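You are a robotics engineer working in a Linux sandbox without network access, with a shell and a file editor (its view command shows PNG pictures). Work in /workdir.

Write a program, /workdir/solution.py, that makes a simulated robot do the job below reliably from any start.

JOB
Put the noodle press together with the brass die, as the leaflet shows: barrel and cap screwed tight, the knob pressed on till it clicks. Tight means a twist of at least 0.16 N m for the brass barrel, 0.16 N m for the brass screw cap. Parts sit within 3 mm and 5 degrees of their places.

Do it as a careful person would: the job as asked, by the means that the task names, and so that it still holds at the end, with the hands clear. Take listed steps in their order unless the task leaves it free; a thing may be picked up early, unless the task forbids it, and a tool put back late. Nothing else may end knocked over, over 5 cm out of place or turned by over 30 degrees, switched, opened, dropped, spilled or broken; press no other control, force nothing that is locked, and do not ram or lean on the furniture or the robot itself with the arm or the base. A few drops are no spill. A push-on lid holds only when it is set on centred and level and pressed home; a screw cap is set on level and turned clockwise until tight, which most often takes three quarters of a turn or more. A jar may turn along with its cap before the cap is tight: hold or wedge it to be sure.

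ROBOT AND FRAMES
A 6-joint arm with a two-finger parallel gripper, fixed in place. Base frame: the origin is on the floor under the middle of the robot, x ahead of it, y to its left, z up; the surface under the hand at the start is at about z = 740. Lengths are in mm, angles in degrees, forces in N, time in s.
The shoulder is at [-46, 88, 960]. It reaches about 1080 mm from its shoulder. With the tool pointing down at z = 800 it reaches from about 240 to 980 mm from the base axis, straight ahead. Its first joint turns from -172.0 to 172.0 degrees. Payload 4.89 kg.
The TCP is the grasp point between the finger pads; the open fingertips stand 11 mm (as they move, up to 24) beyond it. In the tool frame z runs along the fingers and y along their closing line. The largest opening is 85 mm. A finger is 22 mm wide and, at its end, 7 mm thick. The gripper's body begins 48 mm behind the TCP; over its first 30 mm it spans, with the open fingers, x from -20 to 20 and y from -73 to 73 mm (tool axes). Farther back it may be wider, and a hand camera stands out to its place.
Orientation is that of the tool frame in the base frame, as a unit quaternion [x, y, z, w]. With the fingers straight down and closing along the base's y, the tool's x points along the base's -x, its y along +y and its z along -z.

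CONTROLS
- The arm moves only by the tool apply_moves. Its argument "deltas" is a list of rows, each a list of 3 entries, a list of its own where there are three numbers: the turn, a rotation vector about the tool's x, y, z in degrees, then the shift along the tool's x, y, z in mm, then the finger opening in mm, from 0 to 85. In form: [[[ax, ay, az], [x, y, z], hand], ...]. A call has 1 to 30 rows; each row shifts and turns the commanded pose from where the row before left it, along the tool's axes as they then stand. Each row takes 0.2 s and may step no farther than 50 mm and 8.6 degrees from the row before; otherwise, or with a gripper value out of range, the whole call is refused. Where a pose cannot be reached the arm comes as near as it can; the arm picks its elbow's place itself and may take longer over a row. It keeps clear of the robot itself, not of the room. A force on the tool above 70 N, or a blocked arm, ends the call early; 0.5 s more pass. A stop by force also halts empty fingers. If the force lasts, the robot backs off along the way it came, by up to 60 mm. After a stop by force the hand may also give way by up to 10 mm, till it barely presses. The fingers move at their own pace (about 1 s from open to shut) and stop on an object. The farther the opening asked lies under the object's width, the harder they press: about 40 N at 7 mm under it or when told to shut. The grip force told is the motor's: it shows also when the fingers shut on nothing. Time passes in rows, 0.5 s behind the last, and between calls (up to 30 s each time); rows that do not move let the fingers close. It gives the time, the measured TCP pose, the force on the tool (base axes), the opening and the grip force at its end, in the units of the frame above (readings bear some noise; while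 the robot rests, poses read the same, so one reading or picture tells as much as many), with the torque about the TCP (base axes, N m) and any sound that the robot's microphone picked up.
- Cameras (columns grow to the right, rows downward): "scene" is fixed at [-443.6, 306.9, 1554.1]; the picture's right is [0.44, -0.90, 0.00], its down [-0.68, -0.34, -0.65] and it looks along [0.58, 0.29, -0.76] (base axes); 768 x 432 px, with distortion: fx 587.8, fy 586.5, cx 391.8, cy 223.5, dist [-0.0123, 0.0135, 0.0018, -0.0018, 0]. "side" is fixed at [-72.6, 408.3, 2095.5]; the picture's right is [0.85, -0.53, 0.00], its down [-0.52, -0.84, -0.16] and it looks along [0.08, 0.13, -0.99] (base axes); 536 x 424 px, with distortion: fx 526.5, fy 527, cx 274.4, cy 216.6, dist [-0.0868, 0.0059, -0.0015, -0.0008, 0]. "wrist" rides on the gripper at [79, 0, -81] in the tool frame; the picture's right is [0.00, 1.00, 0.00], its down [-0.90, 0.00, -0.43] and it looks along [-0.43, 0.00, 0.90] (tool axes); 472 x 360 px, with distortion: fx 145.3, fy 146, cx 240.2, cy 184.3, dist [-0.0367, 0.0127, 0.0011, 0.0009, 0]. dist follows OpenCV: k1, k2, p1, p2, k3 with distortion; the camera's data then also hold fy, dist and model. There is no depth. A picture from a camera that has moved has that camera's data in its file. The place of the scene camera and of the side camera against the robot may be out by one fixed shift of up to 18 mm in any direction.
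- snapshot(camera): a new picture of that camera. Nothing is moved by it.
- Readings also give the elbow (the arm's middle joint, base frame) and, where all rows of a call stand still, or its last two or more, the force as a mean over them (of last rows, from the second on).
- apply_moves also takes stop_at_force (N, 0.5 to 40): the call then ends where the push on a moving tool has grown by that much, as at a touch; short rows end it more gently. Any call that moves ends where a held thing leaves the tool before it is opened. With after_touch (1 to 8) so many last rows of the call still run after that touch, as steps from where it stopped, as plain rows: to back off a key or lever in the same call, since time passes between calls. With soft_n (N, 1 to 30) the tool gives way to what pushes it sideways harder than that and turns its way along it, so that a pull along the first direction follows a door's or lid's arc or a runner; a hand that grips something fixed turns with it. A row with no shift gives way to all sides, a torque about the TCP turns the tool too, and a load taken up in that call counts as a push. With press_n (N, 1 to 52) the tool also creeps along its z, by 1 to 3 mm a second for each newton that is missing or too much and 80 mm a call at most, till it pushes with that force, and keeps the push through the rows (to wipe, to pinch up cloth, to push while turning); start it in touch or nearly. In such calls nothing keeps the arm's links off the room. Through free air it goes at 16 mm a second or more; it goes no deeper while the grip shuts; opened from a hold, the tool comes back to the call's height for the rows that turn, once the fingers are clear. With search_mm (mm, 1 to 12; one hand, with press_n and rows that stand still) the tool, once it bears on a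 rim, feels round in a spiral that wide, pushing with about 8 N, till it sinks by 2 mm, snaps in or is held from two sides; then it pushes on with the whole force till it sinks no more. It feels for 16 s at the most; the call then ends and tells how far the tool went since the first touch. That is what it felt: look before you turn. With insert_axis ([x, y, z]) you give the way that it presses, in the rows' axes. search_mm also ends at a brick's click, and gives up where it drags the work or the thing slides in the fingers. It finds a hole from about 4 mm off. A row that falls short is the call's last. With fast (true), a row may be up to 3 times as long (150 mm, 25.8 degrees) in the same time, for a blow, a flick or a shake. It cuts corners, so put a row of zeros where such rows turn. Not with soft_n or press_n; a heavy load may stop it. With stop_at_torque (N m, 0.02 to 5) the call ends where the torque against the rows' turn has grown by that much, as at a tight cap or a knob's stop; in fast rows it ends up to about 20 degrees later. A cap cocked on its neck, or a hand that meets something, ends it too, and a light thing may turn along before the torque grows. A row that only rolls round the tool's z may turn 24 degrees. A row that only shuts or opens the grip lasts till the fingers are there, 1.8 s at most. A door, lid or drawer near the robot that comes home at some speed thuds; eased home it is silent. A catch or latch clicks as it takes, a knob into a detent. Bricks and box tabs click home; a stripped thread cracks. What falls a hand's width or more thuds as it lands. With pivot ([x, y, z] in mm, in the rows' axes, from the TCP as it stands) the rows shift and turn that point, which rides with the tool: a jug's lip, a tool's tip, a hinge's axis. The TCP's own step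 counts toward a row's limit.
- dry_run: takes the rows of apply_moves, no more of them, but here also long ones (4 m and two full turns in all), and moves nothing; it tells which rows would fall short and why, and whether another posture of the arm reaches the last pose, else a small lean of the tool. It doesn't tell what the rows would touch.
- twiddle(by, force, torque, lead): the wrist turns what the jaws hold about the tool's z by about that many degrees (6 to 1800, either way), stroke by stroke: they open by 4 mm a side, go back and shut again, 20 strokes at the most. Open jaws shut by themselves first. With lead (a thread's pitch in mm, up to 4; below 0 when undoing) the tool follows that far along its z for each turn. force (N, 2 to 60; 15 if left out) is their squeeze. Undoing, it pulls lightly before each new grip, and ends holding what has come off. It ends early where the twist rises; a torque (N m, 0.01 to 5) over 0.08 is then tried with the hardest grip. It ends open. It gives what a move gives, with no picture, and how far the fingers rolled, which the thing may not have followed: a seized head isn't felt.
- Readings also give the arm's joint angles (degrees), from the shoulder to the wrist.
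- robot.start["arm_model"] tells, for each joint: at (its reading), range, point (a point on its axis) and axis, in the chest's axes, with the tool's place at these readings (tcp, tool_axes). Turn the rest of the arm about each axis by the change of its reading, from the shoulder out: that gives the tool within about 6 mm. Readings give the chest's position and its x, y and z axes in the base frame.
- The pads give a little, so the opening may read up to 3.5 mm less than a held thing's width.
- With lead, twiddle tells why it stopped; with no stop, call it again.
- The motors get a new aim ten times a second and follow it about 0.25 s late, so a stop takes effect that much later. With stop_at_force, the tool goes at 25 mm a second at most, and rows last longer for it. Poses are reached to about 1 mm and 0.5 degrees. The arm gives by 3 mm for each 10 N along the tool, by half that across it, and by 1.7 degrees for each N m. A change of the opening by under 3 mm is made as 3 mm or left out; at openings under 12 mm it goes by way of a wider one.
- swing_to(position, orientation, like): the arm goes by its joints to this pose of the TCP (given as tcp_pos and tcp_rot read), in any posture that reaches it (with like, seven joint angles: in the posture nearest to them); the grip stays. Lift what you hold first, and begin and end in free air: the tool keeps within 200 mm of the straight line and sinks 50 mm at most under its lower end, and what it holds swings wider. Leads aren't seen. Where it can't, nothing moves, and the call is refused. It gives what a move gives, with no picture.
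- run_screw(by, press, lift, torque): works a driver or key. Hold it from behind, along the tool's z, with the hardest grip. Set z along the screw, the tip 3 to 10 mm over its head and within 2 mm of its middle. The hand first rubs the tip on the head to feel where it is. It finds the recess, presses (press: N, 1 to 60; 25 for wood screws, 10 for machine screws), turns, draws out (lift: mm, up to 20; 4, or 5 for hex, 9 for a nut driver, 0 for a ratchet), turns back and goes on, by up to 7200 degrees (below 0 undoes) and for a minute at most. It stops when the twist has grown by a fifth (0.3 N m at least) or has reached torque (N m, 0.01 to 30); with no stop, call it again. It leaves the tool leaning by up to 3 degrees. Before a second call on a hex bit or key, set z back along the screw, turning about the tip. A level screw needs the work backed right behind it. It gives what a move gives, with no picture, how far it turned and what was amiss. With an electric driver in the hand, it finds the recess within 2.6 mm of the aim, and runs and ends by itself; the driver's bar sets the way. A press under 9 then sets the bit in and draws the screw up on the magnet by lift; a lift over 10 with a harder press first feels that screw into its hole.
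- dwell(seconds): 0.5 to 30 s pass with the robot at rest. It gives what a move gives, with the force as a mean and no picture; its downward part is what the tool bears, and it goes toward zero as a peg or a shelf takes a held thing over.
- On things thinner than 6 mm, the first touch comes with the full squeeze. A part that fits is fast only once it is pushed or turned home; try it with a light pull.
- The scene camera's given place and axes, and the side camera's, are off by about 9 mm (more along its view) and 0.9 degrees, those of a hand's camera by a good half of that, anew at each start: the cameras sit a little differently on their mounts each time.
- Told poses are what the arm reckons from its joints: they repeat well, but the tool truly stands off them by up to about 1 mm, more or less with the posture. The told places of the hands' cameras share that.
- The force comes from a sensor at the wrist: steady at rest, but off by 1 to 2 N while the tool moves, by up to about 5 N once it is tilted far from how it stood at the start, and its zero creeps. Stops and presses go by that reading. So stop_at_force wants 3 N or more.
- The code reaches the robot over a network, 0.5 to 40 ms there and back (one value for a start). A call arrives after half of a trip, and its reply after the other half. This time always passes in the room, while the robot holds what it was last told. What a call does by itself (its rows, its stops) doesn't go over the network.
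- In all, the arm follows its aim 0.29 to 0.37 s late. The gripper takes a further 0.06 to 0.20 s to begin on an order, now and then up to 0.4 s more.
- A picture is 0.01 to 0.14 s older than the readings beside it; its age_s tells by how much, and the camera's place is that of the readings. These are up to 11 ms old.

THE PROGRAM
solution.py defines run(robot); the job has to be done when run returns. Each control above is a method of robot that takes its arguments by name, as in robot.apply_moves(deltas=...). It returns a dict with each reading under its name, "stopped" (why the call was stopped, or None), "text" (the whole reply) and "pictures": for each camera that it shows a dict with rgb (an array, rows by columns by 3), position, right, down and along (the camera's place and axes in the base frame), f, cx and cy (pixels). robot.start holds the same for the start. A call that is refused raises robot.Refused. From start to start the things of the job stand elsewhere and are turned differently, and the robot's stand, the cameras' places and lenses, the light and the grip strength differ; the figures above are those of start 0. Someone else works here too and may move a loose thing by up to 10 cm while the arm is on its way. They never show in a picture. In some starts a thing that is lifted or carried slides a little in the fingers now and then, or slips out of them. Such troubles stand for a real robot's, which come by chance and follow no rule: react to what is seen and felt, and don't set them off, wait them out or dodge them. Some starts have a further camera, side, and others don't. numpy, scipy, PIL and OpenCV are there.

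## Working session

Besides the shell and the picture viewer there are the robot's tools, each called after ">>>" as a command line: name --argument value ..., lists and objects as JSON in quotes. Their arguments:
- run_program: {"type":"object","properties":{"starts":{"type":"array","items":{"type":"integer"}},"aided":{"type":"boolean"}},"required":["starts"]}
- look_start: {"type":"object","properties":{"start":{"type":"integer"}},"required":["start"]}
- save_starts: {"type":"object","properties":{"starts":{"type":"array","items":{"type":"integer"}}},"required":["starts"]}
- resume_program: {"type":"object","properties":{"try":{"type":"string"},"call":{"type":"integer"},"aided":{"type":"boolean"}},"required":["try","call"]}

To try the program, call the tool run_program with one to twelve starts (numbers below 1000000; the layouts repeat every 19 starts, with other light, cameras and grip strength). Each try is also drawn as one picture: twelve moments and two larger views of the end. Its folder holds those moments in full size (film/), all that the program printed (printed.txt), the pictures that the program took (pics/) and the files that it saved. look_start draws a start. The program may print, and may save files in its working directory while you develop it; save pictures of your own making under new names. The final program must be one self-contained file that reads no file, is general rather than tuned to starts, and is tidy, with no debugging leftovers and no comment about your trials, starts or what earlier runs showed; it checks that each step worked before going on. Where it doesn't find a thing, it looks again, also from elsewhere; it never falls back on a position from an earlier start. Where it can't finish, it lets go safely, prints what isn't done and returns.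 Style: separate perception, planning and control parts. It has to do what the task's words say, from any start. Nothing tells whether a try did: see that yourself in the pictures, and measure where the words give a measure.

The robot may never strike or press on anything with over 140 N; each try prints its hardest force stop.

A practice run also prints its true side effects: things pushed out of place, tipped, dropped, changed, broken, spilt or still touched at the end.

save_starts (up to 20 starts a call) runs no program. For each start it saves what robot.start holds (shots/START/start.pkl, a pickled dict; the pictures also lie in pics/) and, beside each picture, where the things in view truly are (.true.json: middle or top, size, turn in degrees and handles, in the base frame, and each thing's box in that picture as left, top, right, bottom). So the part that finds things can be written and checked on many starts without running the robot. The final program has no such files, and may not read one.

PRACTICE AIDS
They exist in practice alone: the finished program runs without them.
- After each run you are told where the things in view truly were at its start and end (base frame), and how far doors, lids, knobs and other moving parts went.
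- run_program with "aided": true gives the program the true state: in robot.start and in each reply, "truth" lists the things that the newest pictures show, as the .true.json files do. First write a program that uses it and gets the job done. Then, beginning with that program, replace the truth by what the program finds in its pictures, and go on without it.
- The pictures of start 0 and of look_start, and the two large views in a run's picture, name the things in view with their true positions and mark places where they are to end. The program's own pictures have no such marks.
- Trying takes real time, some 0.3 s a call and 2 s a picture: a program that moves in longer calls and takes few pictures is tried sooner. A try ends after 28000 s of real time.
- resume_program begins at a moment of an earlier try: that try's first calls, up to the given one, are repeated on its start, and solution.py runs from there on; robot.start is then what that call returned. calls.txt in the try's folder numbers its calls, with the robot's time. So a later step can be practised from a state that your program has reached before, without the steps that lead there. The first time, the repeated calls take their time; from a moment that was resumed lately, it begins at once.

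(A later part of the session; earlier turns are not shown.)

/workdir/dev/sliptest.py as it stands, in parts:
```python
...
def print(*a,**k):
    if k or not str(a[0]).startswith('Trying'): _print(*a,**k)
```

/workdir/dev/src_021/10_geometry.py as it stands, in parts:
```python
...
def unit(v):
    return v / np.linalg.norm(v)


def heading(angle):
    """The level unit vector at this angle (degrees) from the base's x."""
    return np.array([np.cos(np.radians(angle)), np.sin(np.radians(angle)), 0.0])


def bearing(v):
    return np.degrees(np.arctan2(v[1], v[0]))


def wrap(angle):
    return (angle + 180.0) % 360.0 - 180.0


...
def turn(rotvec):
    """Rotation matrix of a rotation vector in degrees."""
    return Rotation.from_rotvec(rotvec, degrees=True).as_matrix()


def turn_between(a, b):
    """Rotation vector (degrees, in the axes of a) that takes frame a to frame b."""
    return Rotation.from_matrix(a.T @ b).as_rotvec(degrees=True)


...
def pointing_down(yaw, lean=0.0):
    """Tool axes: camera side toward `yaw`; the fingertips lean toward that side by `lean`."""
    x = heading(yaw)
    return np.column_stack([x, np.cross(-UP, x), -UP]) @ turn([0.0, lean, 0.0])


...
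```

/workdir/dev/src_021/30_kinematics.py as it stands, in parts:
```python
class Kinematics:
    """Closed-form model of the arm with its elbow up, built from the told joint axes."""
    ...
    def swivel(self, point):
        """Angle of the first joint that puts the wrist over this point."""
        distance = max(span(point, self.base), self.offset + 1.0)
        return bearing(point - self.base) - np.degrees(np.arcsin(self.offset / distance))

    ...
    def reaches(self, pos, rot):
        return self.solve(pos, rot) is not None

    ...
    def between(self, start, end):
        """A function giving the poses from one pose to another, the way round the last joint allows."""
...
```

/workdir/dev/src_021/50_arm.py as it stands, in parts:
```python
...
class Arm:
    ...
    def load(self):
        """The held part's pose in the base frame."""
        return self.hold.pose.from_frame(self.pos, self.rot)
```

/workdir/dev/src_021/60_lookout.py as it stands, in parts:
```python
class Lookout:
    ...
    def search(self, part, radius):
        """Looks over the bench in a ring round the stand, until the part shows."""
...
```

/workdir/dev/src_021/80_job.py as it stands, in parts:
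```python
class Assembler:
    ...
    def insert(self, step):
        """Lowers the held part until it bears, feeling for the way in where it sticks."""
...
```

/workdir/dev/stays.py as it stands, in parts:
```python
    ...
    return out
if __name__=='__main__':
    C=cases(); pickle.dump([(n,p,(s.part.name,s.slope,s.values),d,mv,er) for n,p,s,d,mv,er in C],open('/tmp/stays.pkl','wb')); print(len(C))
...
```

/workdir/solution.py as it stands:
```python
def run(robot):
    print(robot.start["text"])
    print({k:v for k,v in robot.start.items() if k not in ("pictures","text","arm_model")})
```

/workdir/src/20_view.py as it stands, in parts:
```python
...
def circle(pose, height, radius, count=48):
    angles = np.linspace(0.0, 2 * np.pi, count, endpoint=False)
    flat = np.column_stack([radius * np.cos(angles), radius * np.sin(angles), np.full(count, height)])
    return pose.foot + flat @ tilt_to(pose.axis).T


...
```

>>> resume_program --try "runs/022_start114" --call 72

```text
start 114: the program ran to its end; ended at 154 s after 0 calls; force stops 0; side effects: none; picture: runs/024_start114/film.png
truly, at the start (base frame, mm): press stand middle [8.0, 659.0, 781.0], turned 98.0 degrees; brass noodle die middle [-111.0, 538.0, 745.0], turned 77.0 degrees; plunger middle [154.0, 582.0, 794.0], turned 55.0 degrees; brass barrel middle [-186.0, 743.0, 768.0], turned -98.0 degrees; brass screw cap middle [18.0, 487.0, 747.0], turned 57.0 degrees; red knob middle [282.0, 558.0, 755.0], turned -11.0 degrees; long green strip middle [368.0, 640.0, 764.0], turned 90.0 degrees; long green strip middle [404.0, 640.0, 764.0], turned 90.0 degrees; long green strip middle [440.0, 640.0, 764.0], turned 90.0 degrees
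truly, at the end (base frame, mm): press stand middle [8.0, 659.0, 781.0], turned 98.0 degrees; brass noodle die middle [8.0, 658.0, 823.0], turned 66.0 degrees; plunger middle [154.0, 582.0, 794.0], turned 55.0 degrees; brass barrel middle [-233.0, 505.0, 768.0], turned -61.0 degrees; brass screw cap middle [18.0, 487.0, 747.0], turned 57.0 degrees; red knob middle [282.0, 558.0, 755.0], turned -11.0 degrees; steel ribbon die middle [-170.0, 645.0, 745.0], turned 0.0 degrees; dough trough middle [-410.0, 815.0, 775.0], turned 2.0 degrees
t: 154.0
tcp_pos: [-252.7, 500.6, 890.6]
tcp_rot: [0.914, 0.16, 0.355, -0.113]
ft_force: [-0.5, -0.8, 2.4]
torque: [-0.07, 0.16, -0.01]
opening: 69.2
grip_force: 0.0
joint angles: [125.1, 29.8, 0.0, 100.0, 122.7, 133.2, -71.9]
elbow: [-66.9, 168.8, 1328.9]
out of reach, approached as far as the arm can: row 19 (row 19: the arm would meet the robot's body; short by 2.0 mm and 3.0 degrees)
joints allow a turn about the tool's z of: [240.0, -100.0]
chest position: [0.0, -0.1, 959.9]
chest axes: [[1.0, 0.0, 0.0], [0.0, 1.0, 0.0], [0.0, 0.0, 1.0]]
{'stopped': None, 't': 154.0, 'tcp_pos': [-252.7, 500.6, 890.6], 'tcp_rot': [0.914, 0.16, 0.355, -0.113], 'ft_force': [-0.5, -0.8, 2.4], 'torque': [-0.07, 0.16, -0.01], 'opening': 69.2, 'grip_force': 0.0, 'joint angles': [125.1, 29.8, 0.0, 100.0, 122.7, 133.2, -71.9], 'elbow': [-66.9, 168.8, 1328.9], 'out of reach, approached as far as the arm can': "row 19 (row 19: the arm would meet the robot's body; short by 2.0 mm and 3.0 degrees)", "joints allow a turn about the tool's z of": [240.0, -100.0], 'chest position': [0.0, -0.1, 959.9], 'chest axes': [[1.0, 0.0, 0.0], [0.0, 1.0, 0.0], [0.0, 0.0, 1.0]]}
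```

```bash
cd /workdir; cat src/0*.py src/10* src/30* > solution.py; cat >> solution.py <<'E'
def run(robot):
    s=robot.start
    pos0=np.array(s["tcp_pos"]); rot0=Rotation.from_quat(s["tcp_rot"]).as_matrix()
    tgt=np.array([-253.3, 497.7, 852.0]); R=Rotation.from_quat([0.904, 0.186, 0.371, -0.105]).as_matrix()
    def row(a,b): return [list(map(float,turn_between(a[1],b[1]))),list(map(float,a[1].T@(b[0]-a[0]))),69.0]
    base=np.array([0,0,0.])
    first=True
    for ang in (0,-5,-10,-20,-40,-70,5,10):
        T=turn([0,0,ang]); p=T@tgt; r=T@R
        mid=(T@pos0,T@rot0)
        rep=robot.dry_run(deltas=[row((pos0,rot0),mid),row(mid,(p,r))])
        print(ang,rep["text"])
        if first: print({k:v for k,v in rep.items() if k!="text"}); first=False
    for dz in (-30,30,100,200):
        rep=robot.dry_run(deltas=[row((pos0,rot0),(tgt+[0,0,dz],R))]); print('dz',dz,rep["text"])
    for sp in (-20,30,60,120):
        rep=robot.dry_run(deltas=[row((pos0,rot0),(tgt,R@turn([0,0,sp])))]); print('spin',sp,rep["text"])
E
```

```text
(no output)
```

>>> resume_program --try "runs/022_start114" --call 71

```text
start 114: the program ran to its end; ended at 149 s after 16 calls; force stops 0; side effects: none; picture: runs/025_start114/film.png
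truly, at the start (base frame, mm): press stand middle [8.0, 659.0, 781.0], turned 98.0 degrees; brass noodle die middle [-111.0, 538.0, 745.0], turned 77.0 degrees; plunger middle [154.0, 582.0, 794.0], turned 55.0 degrees; brass barrel middle [-186.0, 743.0, 768.0], turned -98.0 degrees; brass screw cap middle [18.0, 487.0, 747.0], turned 57.0 degrees; red knob middle [282.0, 558.0, 755.0], turned -11.0 degrees; long green strip middle [368.0, 640.0, 764.0], turned 90.0 degrees; long green strip middle [404.0, 640.0, 764.0], turned 90.0 degrees; long green strip middle [440.0, 640.0, 764.0], turned 90.0 degrees
truly, at the end (base frame, mm): press stand middle [8.0, 659.0, 781.0], turned 98.0 degrees; brass noodle die middle [8.0, 658.0, 823.0], turned 66.0 degrees; plunger middle [154.0, 582.0, 794.0], turned 55.0 degrees; brass barrel middle [-233.0, 505.0, 768.0], turned -61.0 degrees; brass screw cap middle [18.0, 487.0, 747.0], turned 57.0 degrees; red knob middle [282.0, 558.0, 755.0], turned -11.0 degrees; steel ribbon die middle [-170.0, 645.0, 745.0], turned 0.0 degrees; dough trough middle [-410.0, 815.0, 775.0], turned 2.0 degrees
posture reaches the last pose from here; it does with the tool turned by [-10.0, -4.0, -11.0] degrees about the base axes)
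{'stopped': None, 'would fall short': "row 2 (row 2: the arm would meet the robot's body; short by 5.0 mm and 5.0 degrees; no clear posture reaches the last pose from here; it does with the tool turned by [-10.0, -4.0, -11.0] degrees about the base axes)", 'pictures': {}}
-5 every row is in reach
-10 every row is in reach
-20 every row is in reach
-40 every row is in reach
-70 every row is in reach
5 would fall short: row 2 (row 2: the arm would meet the robot's body; short by 28.0 mm and 33.0 degrees; no clear posture reaches the last pose from here; it does with the tool turned by [-24.0, 12.0, -14.0] degrees about the base axes)
10 would fall short: row 2 (row 2: the arm would meet the robot's body; short by 49.0 mm and 59.0 degrees; no clear posture reaches the last pose from here; it does with the tool turned by [-17.0, 25.0, 2.0] degrees about the base axes)
dz -30 would fall short: row 1 (row 1: the arm would meet the robot's body; short by 6.0 mm and 6.0 degrees; no clear posture reaches the last pose from here; it does with the tool turned by [-10.0, -4.0, -11.0] degrees about the base axes)
dz 30 would fall short: row 1 (row 1: the arm would meet the robot's body; short by 3.0 mm and 4.0 degrees; no clear posture reaches the last pose from here; it does with the tool turned by [-10.0, -4.0, -11.0] degrees about the base axes)
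dz 100 every row is in reach
dz 200 every row is in reach
spin -20 would fall short: row 1 (row 1: the arm would meet the robot's body; short by 5.0 mm and 7.0 degrees; no clear posture reaches the last pose from here; it does with the tool turned by [7.0, 8.0, 10.0] degrees about the base axes)
spin 30 would fall short: row 1 (row 1: the arm would meet the robot's body; short by 4.0 mm and 4.0 degrees; no clear posture reaches the last pose from here; it does with the tool turned by [-12.0, 3.0, -9.0] degrees about the base axes)
spin 60 would fall short: row 1 (row 1: the arm would meet the robot's body; short by 4.0 mm and 3.0 degrees; no clear posture reaches the last pose from here; it does with the tool turned by [-11.0, 0.0, -10.0] degrees about the base axes)
spin 120 would fall short: row 1 (row 1: the arm would meet the robot's body; short by 4.0 mm and 2.0 degrees; no clear posture reaches the last pose from here; it does with the tool turned by [-12.0, 3.0, -9.0] degrees about the base axes)
```

```bash
cd /workdir; python3 - <<'E'
from PIL import Image
import json,glob
a=[Image.open(f'runs/022_start114/pics/{n}.png').convert('RGB') for n in ('000_side','000_wrist','078_wrist','090_wrist')]
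W=Image.new('RGB',(1072,848))
for i,im in enumerate(a): W.paste(im,((i%2)*536,(i//2)*424))
W.save('v/a.png')
for s in range(100,119):
    f=glob.glob(f'runs/02[12]_start{s}/pics/000_scene.json')[0]
    print(s,s%19,json.load(open(f))['position'],[json.load(open(g))['position'] for g in glob.glob(f.replace('scene','side'))])
E
```

```text
100 5 [731.7, 325.3, 1827.7] [[136.7, 560.9, 1731.6]]
101 6 [715.8, -70.5, 1548.8] [[226.7, 245.6, 1711.1]]
102 7 [562.9, 261.2, 1543.4] [[252.7, 304.7, 2063.8]]
103 8 [-328.8, 208.8, 1592.0] [[178.4, 468.8, 1794.7]]
104 9 [740.5, -211.2, 1773.6] [[681.8, 672.2, 2007.8]]
105 10 [585.2, 259.7, 1359.6] [[62.7, 681.8, 1687.4]]
106 11 [-491.6, 481.6, 1403.9] [[360.0, 521.1, 1688.9]]
107 12 [522.6, -8.3, 1567.0] [[50.2, 175.0, 1998.8]]
108 13 [-583.6, 523.0, 1387.5] [[-29.2, 486.3, 1670.1]]
109 14 [700.4, -154.0, 1471.2] [[275.7, 271.8, 1746.8]]
110 15 [-399.8, 258.2, 1443.7] [[272.1, 474.4, 1717.5]]
111 16 [539.1, 335.5, 1517.3] [[-5.2, 526.9, 1715.5]]
112 17 [609.4, 197.5, 1470.8] [[206.2, 193.4, 2044.3]]
113 18 [459.6, -279.1, 1545.7] [[415.4, 336.1, 1630.3]]
114 0 [-594.9, 251.9, 1367.6] [[-29.6, 371.5, 1730.9]]
115 1 [-443.6, 443.3, 1516.7] [[137.6, 514.4, 1755.6]]
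116 2 [498.3, 78.1, 1590.3] [[609.8, 685.9, 1728.7]]
117 3 [1264.2, -324.5, 1390.2] [[931.9, -203.8, 2024.9]]
118 4 [1008.2, 334.7, 1503.3] [[-199.6, 533.6, 1703.7]]
```

View /workdir/v/a.png

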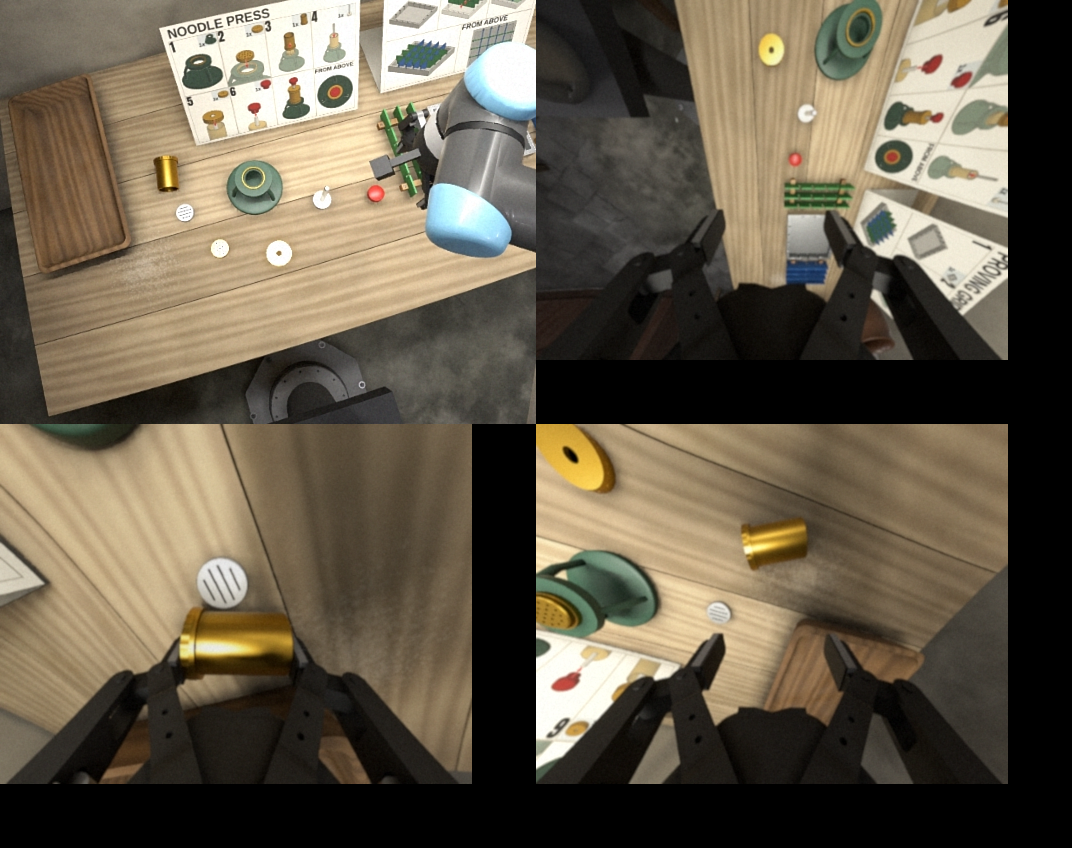

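```bash
cd /workdir; cat src/0*.py src/10* src/30* > solution.py; cat >> solution.py <<'E'
def run(robot):
    s=robot.start
    pos0=np.array(s["tcp_pos"]); rot0=Rotation.from_quat(s["tcp_rot"]).as_matrix()
    def row(a,b): return [list(map(float,turn_between(a[1],b[1]))),list(map(float,a[1].T@(b[0]-a[0]))),69.0]
    import time
    for z in (800,950,1100):
        print('z',z)
        for y in range(600,-1,-50):
            line=''
            for x in range(-800,-199,50):
                p=np.array([x,y,z],float); r=turn([0,0,bearing(p)-bearing(pos0)])@rot0
                t=robot.dry_run(deltas=[row((pos0,rot0),(p,r))])["text"]
                line+='. ' if 'every row' in t else 'B ' if 'body' in t else 'x '
            print('%4d'%y,line)
    print(rot0)
E
```

```text
(no output)
```

>>> resume_program --try "runs/022_start114" --call 71

```text
start 114: the program ran to its end; ended at 151 s after 507 calls; force stops 0; side effects: none; picture: runs/026_start114/film.png
truly, at the start (base frame, mm): press stand middle [8.0, 659.0, 781.0], turned 98.0 degrees; brass noodle die middle [-111.0, 538.0, 745.0], turned 77.0 degrees; plunger middle [154.0, 582.0, 794.0], turned 55.0 degrees; brass barrel middle [-186.0, 743.0, 768.0], turned -98.0 degrees; brass screw cap middle [18.0, 487.0, 747.0], turned 57.0 degrees; red knob middle [282.0, 558.0, 755.0], turned -11.0 degrees; long green strip middle [368.0, 640.0, 764.0], turned 90.0 degrees; long green strip middle [404.0, 640.0, 764.0], turned 90.0 degrees; long green strip middle [440.0, 640.0, 764.0], turned 90.0 degrees
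truly, at the end (base frame, mm): press stand middle [8.0, 659.0, 781.0], turned 98.0 degrees; brass noodle die middle [8.0, 658.0, 823.0], turned 66.0 degrees; plunger middle [154.0, 582.0, 794.0], turned 55.0 degrees; brass barrel middle [-233.0, 505.0, 768.0], turned -61.0 degrees; brass screw cap middle [18.0, 487.0, 747.0], turned 57.0 degrees; red knob middle [282.0, 558.0, 755.0], turned -11.0 degrees; steel ribbon die middle [-170.0, 645.0, 745.0], turned 0.0 degrees; dough trough middle [-410.0, 815.0, 775.0], turned 2.0 degrees
z 800
 600 B B B B B B . . . . . . . 
 550 B B B B B B B . . . . . . 
 500 B B B B B B B B . . . . . 
 450 B B B B B B B B . . . . . 
 400 B B B B B B B B B . . . . 
 350 B B B B B B B B B . . . . 
 300 B B B B B B B B B B . . . 
 250 B B B B B B B B B B B . . 
 200 B B B B B B B B B B B B B 
 150 B B B B B B B B B B B B B 
 100 B B B B B B B B B B B B B 
  50 B B B B B B B B B B B B B 
   0 B B B B B B B B B B B B B 
z 950
 600 B B B B B B . . . . . . . 
 550 B B B B B B B . . . . . . 
 500 B B B B B B B . . . . . . 
 450 B B B B B B B B . . . . . 
 400 B B B B B B B B B . . . . 
 350 B B B B B B B B B B . . B 
 300 B B B B B B B B B B B B B 
 250 B B B B B B B B B B B B B 
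 200 B B B B B B B B B B B B B 
 150 B B B B B B B B B B B B B 
 100 B B B B B B B B B B B B B 
  50 B B B B B B B B B B B B B 
   0 B B B B B B B B B B B B B 
z 1100
 600 B B B B B B . . . . . . . 
 550 B B B B B B B . . . . . . 
 500 B B B B B B B . . . . . . 
 450 B B B B B B B B . . . . . 
 400 B B B B B B B B B . . . B 
 350 B B B B B B B B B B B B B 
 300 B B B B B B B B B B B B B 
 250 B B B B B B B B B B B B B 
 200 B B B B B B B B B B B B B 
 150 B B B B B B B B B B B B B 
 100 B B B B B B B B B B B B B 
  50 B B B B B B B B B B B B B 
   0 B B B B B B B B B B B B B 
[[ 0.29647547 -0.95503752  0.00237276]
 [-0.95503752 -0.29646746  0.00322104]
 [-0.00237276 -0.00322104 -0.999992  ]]
```

```bash
cd /workdir; cat src/0*.py src/10* src/30* > solution.py; cat >> solution.py <<'E'
def run(robot):
    s=robot.snapshot(camera="wrist") and robot.dwell(seconds=0.5)
    pos0=np.array(s["tcp_pos"]); rot0=Rotation.from_quat(s["tcp_rot"]).as_matrix()
    def row(a,b): return [list(map(float,turn_between(a[1],b[1]))),list(map(float,a[1].T@(b[0]-a[0]))),69.0]
    b0=bearing(pos0)
    for way in (1,-1):
      for z in (800,1100):
        out=[]
        for r in (400,500,600,800,900):
            poses=[(pos0,rot0)]; bs=[b0+way*7*k for k in range(0,26)]
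            for b in bs: poses.append((at(r*heading(b),z),turn([0,0,b-b0])@rot0))
            t=robot.dry_run(deltas=[row(a,b) for a,b in zip(poses,poses[1:])])["text"]
            m=re.search(r'\(row (\d+): ([^;]*)',t)
            out.append((r,round(bs[int(m[1])-1]-np.degrees(np.arcsin(134/r))),m[2][-12:]) if m else (r,None))
        print(way,z,out)
    print(t)
E
```

```text
(no output)
```

>>> resume_program --try "runs/022_start114" --call 1

```text
start 114: the program ran to its end; ended at 1 s after 22 calls; force stops 0; side effects: none; picture: runs/027_start114/film.png
truly, at the start (base frame, mm): press stand middle [8.0, 659.0, 781.0], turned 98.0 degrees; brass noodle die middle [-111.0, 538.0, 745.0], turned 77.0 degrees; plunger middle [154.0, 582.0, 794.0], turned 55.0 degrees; brass barrel middle [-186.0, 743.0, 768.0], turned -98.0 degrees; brass screw cap middle [18.0, 487.0, 747.0], turned 57.0 degrees; red knob middle [282.0, 558.0, 755.0], turned -11.0 degrees; long green strip middle [368.0, 640.0, 764.0], turned 90.0 degrees; long green strip middle [404.0, 640.0, 764.0], turned 90.0 degrees; long green strip middle [440.0, 640.0, 764.0], turned 90.0 degrees
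truly, at the end (base frame, mm): press stand middle [8.0, 659.0, 781.0], turned 98.0 degrees; brass noodle die middle [-111.0, 538.0, 745.0], turned 77.0 degrees; plunger middle [154.0, 582.0, 794.0], turned 55.0 degrees; brass barrel middle [-186.0, 743.0, 768.0], turned -98.0 degrees; brass screw cap middle [18.0, 487.0, 747.0], turned 57.0 degrees; red knob middle [282.0, 558.0, 755.0], turned -11.0 degrees; long green strip middle [368.0, 640.0, 764.0], turned 90.0 degrees; long green strip middle [404.0, 640.0, 764.0], turned 90.0 degrees; long green strip middle [440.0, 640.0, 764.0], turned 90.0 degrees
1 800 [(400, 122, "robot's body"), (500, 126, "robot's body"), (600, 122, "robot's body"), (800, 125, "robot's body"), (900, 112, 'he shoulder)')]
1 1100 [(400, 45, "robot's body"), (500, 119, "robot's body"), (600, 122, "robot's body"), (800, 125, 'he shoulder)'), (900, 56, 'he shoulder)')]
-1 800 [(400, -102, "robot's body"), (500, -105, "robot's body"), (600, -109, "robot's body"), (800, None), (900, None)]
-1 1100 [(400, 45, "robot's body"), (500, -112, "robot's body"), (600, -109, "robot's body"), (800, None), (900, 56, 'he shoulder)')]
would fall short: row 1, 2, 3, 4, 5, 6, 7, 8, 9, 10, 11, 12, 13, 14, 15, 16, 17, 18, 19, 20, 21, 22, 23, 24, 25, 26 (row 1: joint 3 at its end (1 is at the shoulder); short by 42.0 mm and 0.0 degrees; no clear posture reaches the last pose from here)
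```

>>> resume_program --try "runs/022_start115" --call 1

```text
start 115: the program ran to its end; ended at 2 s after 22 calls; force stops 0; side effects: none; picture: runs/028_start115/film.png
truly, at the start (base frame, mm): press stand middle [-7.0, 781.0, 781.0], turned 12.0 degrees; brass noodle die middle [126.0, 673.0, 745.0], turned -88.0 degrees; plunger middle [297.0, 678.0, 794.0], turned 6.0 degrees; brass barrel middle [-78.0, 572.0, 768.0], turned -103.0 degrees; brass screw cap middle [130.0, 582.0, 747.0], turned -56.0 degrees; red knob middle [320.0, 830.0, 755.0], turned -144.0 degrees
truly, at the end (base frame, mm): press stand middle [-7.0, 781.0, 781.0], turned 12.0 degrees; brass noodle die middle [126.0, 673.0, 745.0], turned -88.0 degrees; plunger middle [297.0, 678.0, 794.0], turned 6.0 degrees; brass barrel middle [-78.0, 572.0, 768.0], turned -103.0 degrees; brass screw cap middle [130.0, 582.0, 747.0], turned -56.0 degrees; red knob middle [320.0, 830.0, 755.0], turned -144.0 degrees
1 800 [(400, 124, "robot's body"), (500, 121, "robot's body"), (600, 123, "robot's body"), (800, 127, "robot's body"), (900, 107, 'he shoulder)')]
1 1100 [(400, 68, "robot's body"), (500, 121, "robot's body"), (600, 123, "robot's body"), (800, 120, 'he shoulder)'), (900, 72, 'he shoulder)')]
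-1 800 [(400, -100, "robot's body"), (500, -103, "robot's body"), (600, -108, "robot's body"), (800, None), (900, None)]
-1 1100 [(400, 54, "robot's body"), (500, -110, "robot's body"), (600, -108, "robot's body"), (800, None), (900, 72, 'he shoulder)')]
would fall short: row 1, 2, 3, 4, 5, 6, 7, 8, 9, 10, 11, 12, 13, 14, 15, 16, 17, 18, 19, 20, 21, 22, 23, 24, 25, 26 (row 1: joint 3 at its end (1 is at the shoulder); short by 58.0 mm and 0.0 degrees; no clear posture reaches the last pose from here; it does with the tool turned by [-30.0, -3.0, 0.0] degrees about the base axes)
```

>>> resume_program --try "runs/022_start113" --call 1

```text
start 113: the program ran to its end; ended at 1 s after 22 calls; force stops 0; side effects: none; picture: runs/029_start113/film.png
truly, at the start (base frame, mm): press stand middle [616.0, 131.0, 781.0], turned -74.0 degrees; brass noodle die middle [563.0, 293.0, 745.0], turned -173.0 degrees; plunger middle [727.0, -23.0, 794.0], turned -33.0 degrees; brass barrel middle [772.0, 228.0, 768.0], turned 131.0 degrees; brass screw cap middle [759.0, 96.0, 747.0], turned -44.0 degrees; red knob middle [588.0, -11.0, 755.0], turned -130.0 degrees; steel ribbon die middle [695.0, 320.0, 745.0], turned -90.0 degrees
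truly, at the end (base frame, mm): press stand middle [616.0, 131.0, 781.0], turned -74.0 degrees; brass noodle die middle [563.0, 293.0, 745.0], turned -173.0 degrees; plunger middle [727.0, -23.0, 794.0], turned -33.0 degrees; brass barrel middle [772.0, 228.0, 768.0], turned 131.0 degrees; brass screw cap middle [759.0, 96.0, 747.0], turned -44.0 degrees; red knob middle [588.0, -11.0, 755.0], turned -130.0 degrees; steel ribbon die middle [695.0, 320.0, 745.0], turned -90.0 degrees
1 800 [(400, 123, "robot's body"), (500, 127, "robot's body"), (600, 122, "robot's body"), (800, 126, "robot's body"), (900, 113, 'he shoulder)')]
1 1100 [(400, 32, "robot's body"), (500, 120, "robot's body"), (600, 122, "robot's body"), (800, 119, 'he shoulder)'), (900, 22, 'he shoulder)')]
-1 800 [(400, -101, "robot's body"), (500, -104, "robot's body"), (600, -109, "robot's body"), (800, -154, "robot's body"), (900, -125, 'he shoulder)')]
-1 1100 [(400, -101, "robot's body"), (500, -111, "robot's body"), (600, -109, "robot's body"), (800, -140, 'he shoulder)'), (900, 22, 'he shoulder)')]
would fall short: row 1, 2, 3, 4, 5, 6, 7, 8, 9, 10, 11, 12, 13, 14, 15, 16, 17, 18, 19, 20, 21, 22, 23, 24, 25, 26 (row 1: joint 3 at its end (1 is at the shoulder); short by 13.0 mm and 0.0 degrees; no clear posture reaches the last pose from here)
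```

```bash
cd /workdir; cat src/0*.py src/10* src/30* > solution.py; cat >> solution.py <<'E'
def run(robot):
    import pickle
    st=pickle.load(open('/workdir/runs/021_start100/run.pkl','rb'))['start'] if False else None
    s=robot.dwell(seconds=0.5)
    kin=Kinematics(dict(s,arm_model=ARM))
    pos0=np.array(s["tcp_pos"]); rot0=Rotation.from_quat(s["tcp_rot"]).as_matrix()
    def row(a,b): return [list(map(float,turn_between(a[1],b[1]))),list(map(float,a[1].T@(b[0]-a[0]))),69.0]
    rng=np.random.default_rng(1); out=[]
    while len(out)<2500:
        b=rng.uniform(-40,135); r=rng.uniform(280,1000); lean=0 if rng.random()<0.35 else rng.uniform(0,62)
        z=rng.uniform(760,1160) if lean==0 else rng.uniform(760,1050)
        p=at(r*heading(b),z); R=turn(lean*heading(rng.uniform(0,360)))@pointing_down(rng.uniform(0,360))
        if not kin.reaches(p,R): continue
        via=at(650*heading(min(b,120)),950); vr=pointing_down(kin.yaw(via,0))
        poses=[(pos0,rot0)]
        f=kin.between(poses[0],(via,vr))[0]; poses+=[f(x) for x in (.33,.66,1)]
        f=kin.between((via,vr),(p,R))[0]; poses+=[f(x) for x in np.linspace(0,1,7)[1:]]
        try: t=robot.dry_run(deltas=[row(a,c) for a,c in zip(poses,poses[1:])])["text"]
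        except robot.Refused as e: t='refused '+str(e)
        out.append((p,R,t))
    pickle.dump(out,open('reach.pkl','wb'))
E
python3 - <<'E'
import pickle
st=pickle.load(open('/workdir/runs/021_start100/run.pkl','rb'))['start']
open('/workdir/solution.py','a').write('ARM='+repr(st['arm_model'])+'\n')
print(st['arm_model'])
E
```

```text
{'at': [84.38, 7.96, 0.0, 93.03, 100.93, 90.02, 84.41], 'range': [[-170.0, 170.0], [-95.0, 112.0], [0.0, 0.0], [2.0, 164.0], [-66.0, 273.0], [-170.0, 170.0], [-175.0, 175.0]], 'point': [[60.0, 0.0, 0.0], [-77.3, 13.5, 0.0], [-77.3, 13.5, 0.0], [58.8, 59.2, 420.9], [96.5, 442.2, 346.2], [-29.9, 454.6, 346.2], [-20.1, 554.0, 246.1]], 'axis': [[0.0, 0.0, 1.0], [-0.9952, 0.0979, 0.0], [0.0, 0.0, 0.0], [-0.9952, 0.0979, 0.0], [0.9952, -0.0979, 0.0], [-0.0979, -0.9952, 0.0011], [0.0002, -0.0011, -1.0]], 'slides': [False, False, False, False, False, False, False], 'tcp': [-20.1, 553.9, 104.0], 'tool_axes': [[-1.0, 0.0004, -0.0002], [0.0004, 1.0, -0.0011], [0.0002, -0.0011, -1.0]]}
```

>>> resume_program --try "runs/022_start114" --call 1

```text
start 114: the program ran to its end; ended at 19 s after 2501 calls; force stops 0; side effects: none; picture: runs/030_start114/film.png
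truly, at the start (base frame, mm): press stand middle [8.0, 659.0, 781.0], turned 98.0 degrees; brass noodle die middle [-111.0, 538.0, 745.0], turned 77.0 degrees; plunger middle [154.0, 582.0, 794.0], turned 55.0 degrees; brass barrel middle [-186.0, 743.0, 768.0], turned -98.0 degrees; brass screw cap middle [18.0, 487.0, 747.0], turned 57.0 degrees; red knob middle [282.0, 558.0, 755.0], turned -11.0 degrees; long green strip middle [368.0, 640.0, 764.0], turned 90.0 degrees; long green strip middle [404.0, 640.0, 764.0], turned 90.0 degrees; long green strip middle [440.0, 640.0, 764.0], turned 90.0 degrees
truly, at the end (base frame, mm): press stand middle [8.0, 659.0, 781.0], turned 98.0 degrees; brass noodle die middle [-111.0, 538.0, 745.0], turned 77.0 degrees; plunger middle [154.0, 582.0, 794.0], turned 55.0 degrees; brass barrel middle [-186.0, 743.0, 768.0], turned -98.0 degrees; brass screw cap middle [18.0, 487.0, 747.0], turned 57.0 degrees; red knob middle [282.0, 558.0, 755.0], turned -11.0 degrees; long green strip middle [368.0, 640.0, 764.0], turned 90.0 degrees; long green strip middle [404.0, 640.0, 764.0], turned 90.0 degrees; long green strip middle [440.0, 640.0, 764.0], turned 90.0 degrees
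```

```bash
cd /workdir; cp runs/030_start114/reach.pkl dev/reach.pkl; cat > dev/reach.py <<'E'
import pickle,re,sys,collections,glob
exec(''.join(open(f).read() for f in sorted(glob.glob('/workdir/src/0*.py'))+['/workdir/src/10_geometry.py','/workdir/src/30_kinematics.py']))
st=pickle.load(open('/workdir/runs/021_start100/run.pkl','rb'))['start']; kin=Kinematics(st)
D=pickle.load(open('/workdir/dev/reach.pkl','rb'))
def angles(pos,rot):
    s=kin; wrist=pos-s.tool*rot[:,2]; sw=s.swivel(wrist); out,side=heading(sw),heading(sw+90)
    link=unit(np.cross(rot[:,2],side)); bend=wrist-s.link*link; ahead,h=(bend-s.base)@out,bend[2]-s.base[2]
    stretch=np.hypot(ahead,h); ea=np.degrees(np.arccos(np.clip((stretch**2-s.upper**2-s.fore**2)/(2*s.upper*s.fore),-1,1)))
    spin=np.degrees(np.arctan2(np.cross(-link,rot[:,0])@rot[:,2],-link@rot[:,0]))
    rise=np.degrees(np.arctan2(h,ahead)+np.arcsin(s.fore*np.sin(np.radians(ea))/stretch))
    w2=90-np.degrees(np.arcsin(rot[:,2]@side))
    w1=wrap(np.degrees(np.arctan2(link[2],link@out))-(rise-ea))
    return sw,rise,ea,w1,w2,spin
A=np.array([angles(p,R) for p,R,t in D])
def last(t):
    m=re.match(r'would fall short: row ([\d, ]+)',t); return bool(m) and '9' in m[1]
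bad=np.array([last(t) for p,R,t in D]); anybad=np.array(['every' not in t for p,R,t in D])
why=[(re.search(r'\(row \d+: ([^;]*)',t) or [0,t[:30]])[1] for p,R,t in D]
if __name__=='__main__':
    print(kin.base,kin.upper,kin.fore,kin.offset,kin.link,kin.tool,kin.limits)
    print(bad.sum(),anybad.sum(),collections.Counter(w for w,b in zip(why,anybad) if b))
    import cv2
    img=np.full((900,1200,3),255,np.uint8)
    def plot(ox,oy,i,j,xr,yr):
        for a,b,ab in sorted(zip(A.tolist(),bad,anybad),key=lambda x:x[1]):
            x=int(ox+20+560*(a[i]-xr[0])/(xr[1]-xr[0])); y=int(oy+430-410*(a[j]-yr[0])/(yr[1]-yr[0]))
            cv2.circle(img,(x,y),2,(0,0,255) if b else (255,120,0) if ab else (170,170,170),-1)
        for v in range(xr[0],xr[1]+1,30): cv2.putText(img,str(v),(int(ox+10+560*(v-xr[0])/(xr[1]-xr[0])),oy+445),0,0.35,(0,0,0))
        for v in range(yr[0],yr[1]+1,20): cv2.putText(img,str(v),(ox,int(oy+434-410*(v-yr[0])/(yr[1]-yr[0]))),0,0.35,(0,0,0))
    plot(0,0,0,1,(-90,150),(0,160)); plot(600,0,3,4,(-60,180),(20,160)); plot(0,450,2,3,(0,180),(-60,180)); plot(600,450,5,4,(-180,180),(20,160))
    cv2.imwrite('/workdir/v/a.png',img)
E
python3 dev/reach.py
```

```text
[ 6.000e+01 -2.000e-01  9.601e+02] 424.9879907354571 392.0336458204174 133.9822916148875 99.95541141049517 242.0925869090998 [[-170.  170.]
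 [   2.  164.]
 [-175.  175.]]
181 181 Counter({"the arm would meet the robot's body": 179, 'joint 6 at its end (1 is at the shoulder)': 2})
```

View /workdir/v/a.png

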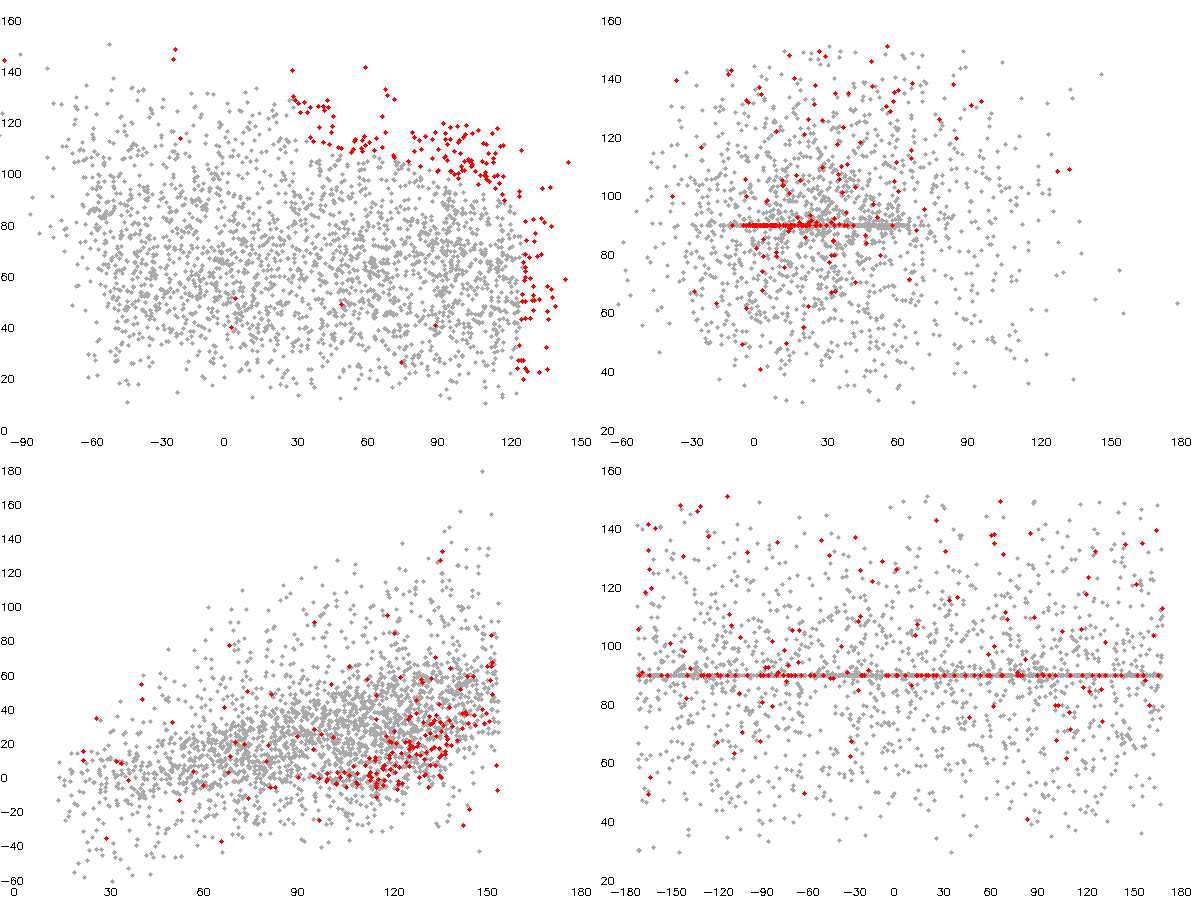

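```bash
cd /workdir; cat > dev/t80.py <<'E'
import sys; sys.path.insert(0,'dev')
from reach import *
rule=(A[:,0]>119)|(A[:,1]>np.interp(A[:,0],[60,120],[106,85]))
print('excluded',rule.sum(),'of which bad',(rule&bad).sum())
for i in np.flatnonzero(bad&~rule): print(A[i].round(),D[i][0].round(),'lean',round(np.degrees(np.arccos(-D[i][1][2,2]))),D[i][2][:130])
print('nearest good with large w2'); 
for i in np.flatnonzero(~bad&~rule&((A[:,4]>145)|(A[:,4]<35))): print(A[i].round())
E
python3 dev/t80.py
```

```text
excluded 419 of which bad 176
[  74.   26.   51.  -13.  142. -161.] [316. 677. 803.] lean 61 would fall short: row 9 (row 9: joint 6 at its end (1 is at the shoulder); short by 17.0 mm and 18.0 degrees; another posture of t
[  88.   41.  100.   54.  151. -111.] [157. 609. 776.] lean 61 would fall short: row 9 (row 9: the arm would meet the robot's body; short by 12.0 mm and 10.0 degrees; no clear posture reaches t
[  48.   49.   95.   28.  148. -129.] [523. 402. 846.] lean 59 would fall short: row 9 (row 9: the arm would meet the robot's body; short by 2.0 mm and 4.0 degrees; no clear posture reaches the
[   2.   51.   68.   13.  148. -141.] [ 796.  -42. 1045.] lean 58 would fall short: row 9 (row 9: the arm would meet the robot's body; short by 4.0 mm and 4.0 degrees; no clear posture reaches the
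[   0.   40.   82.   -6.  132. -162.] [612. -25. 778.] lean 60 would fall short: row 9 (row 9: joint 6 at its end (1 is at the shoulder); short by 18.0 mm and 18.0 degrees; another posture of t
nearest good with large w2
[112.  36.  91.  59.  34.  23.]
[ 21.  60. 142.  87. 149.   2.]
[115.  17.  28.  11. 149.  17.]
[ 18.  75. 143.  92.  35.  97.]
[-36.  90. 135.  47.  33. -39.]
[ 95.  73. 131.  66.  29.  33.]
[ 17.  26.  55.  19. 149. 128.]
[ 29.  46. 108.  65. 149.  86.]
[ 92.  26.  58.  41. 149. -90.]
[  35.   79.  108.   11.   30. -167.]
[  6.  52.  97.  34. 149.  87.]
[ 48.  97. 151.  70. 148. 165.]
[ 98.  66. 142.  54. 148. 116.]
[ 67.  59. 135.  62. 147.  29.]
[   1.   60.   91.   51.   30. -168.]
[  10.   13.   37.   18.   30. -142.]
[  8.  23.  46.  22. 148. 144.]
[ 67.  45.  82.  34. 147.  -6.]
[   9.   37.   83.   34.   35. -111.]
[ 100.   38.   65.    7.   31. -159.]
[ 16.  55. 131.  47.  33. -84.]
[ 19.  60. 132. 104. 145. 140.]
[ -1.  70. 116.  61. 148.  27.]
[ 12.  38.  54.  22. 146. 155.]
[ -14.   71.  100.   25.  147. -140.]
[ 23.  29.  58.  30. 151.  18.]
```

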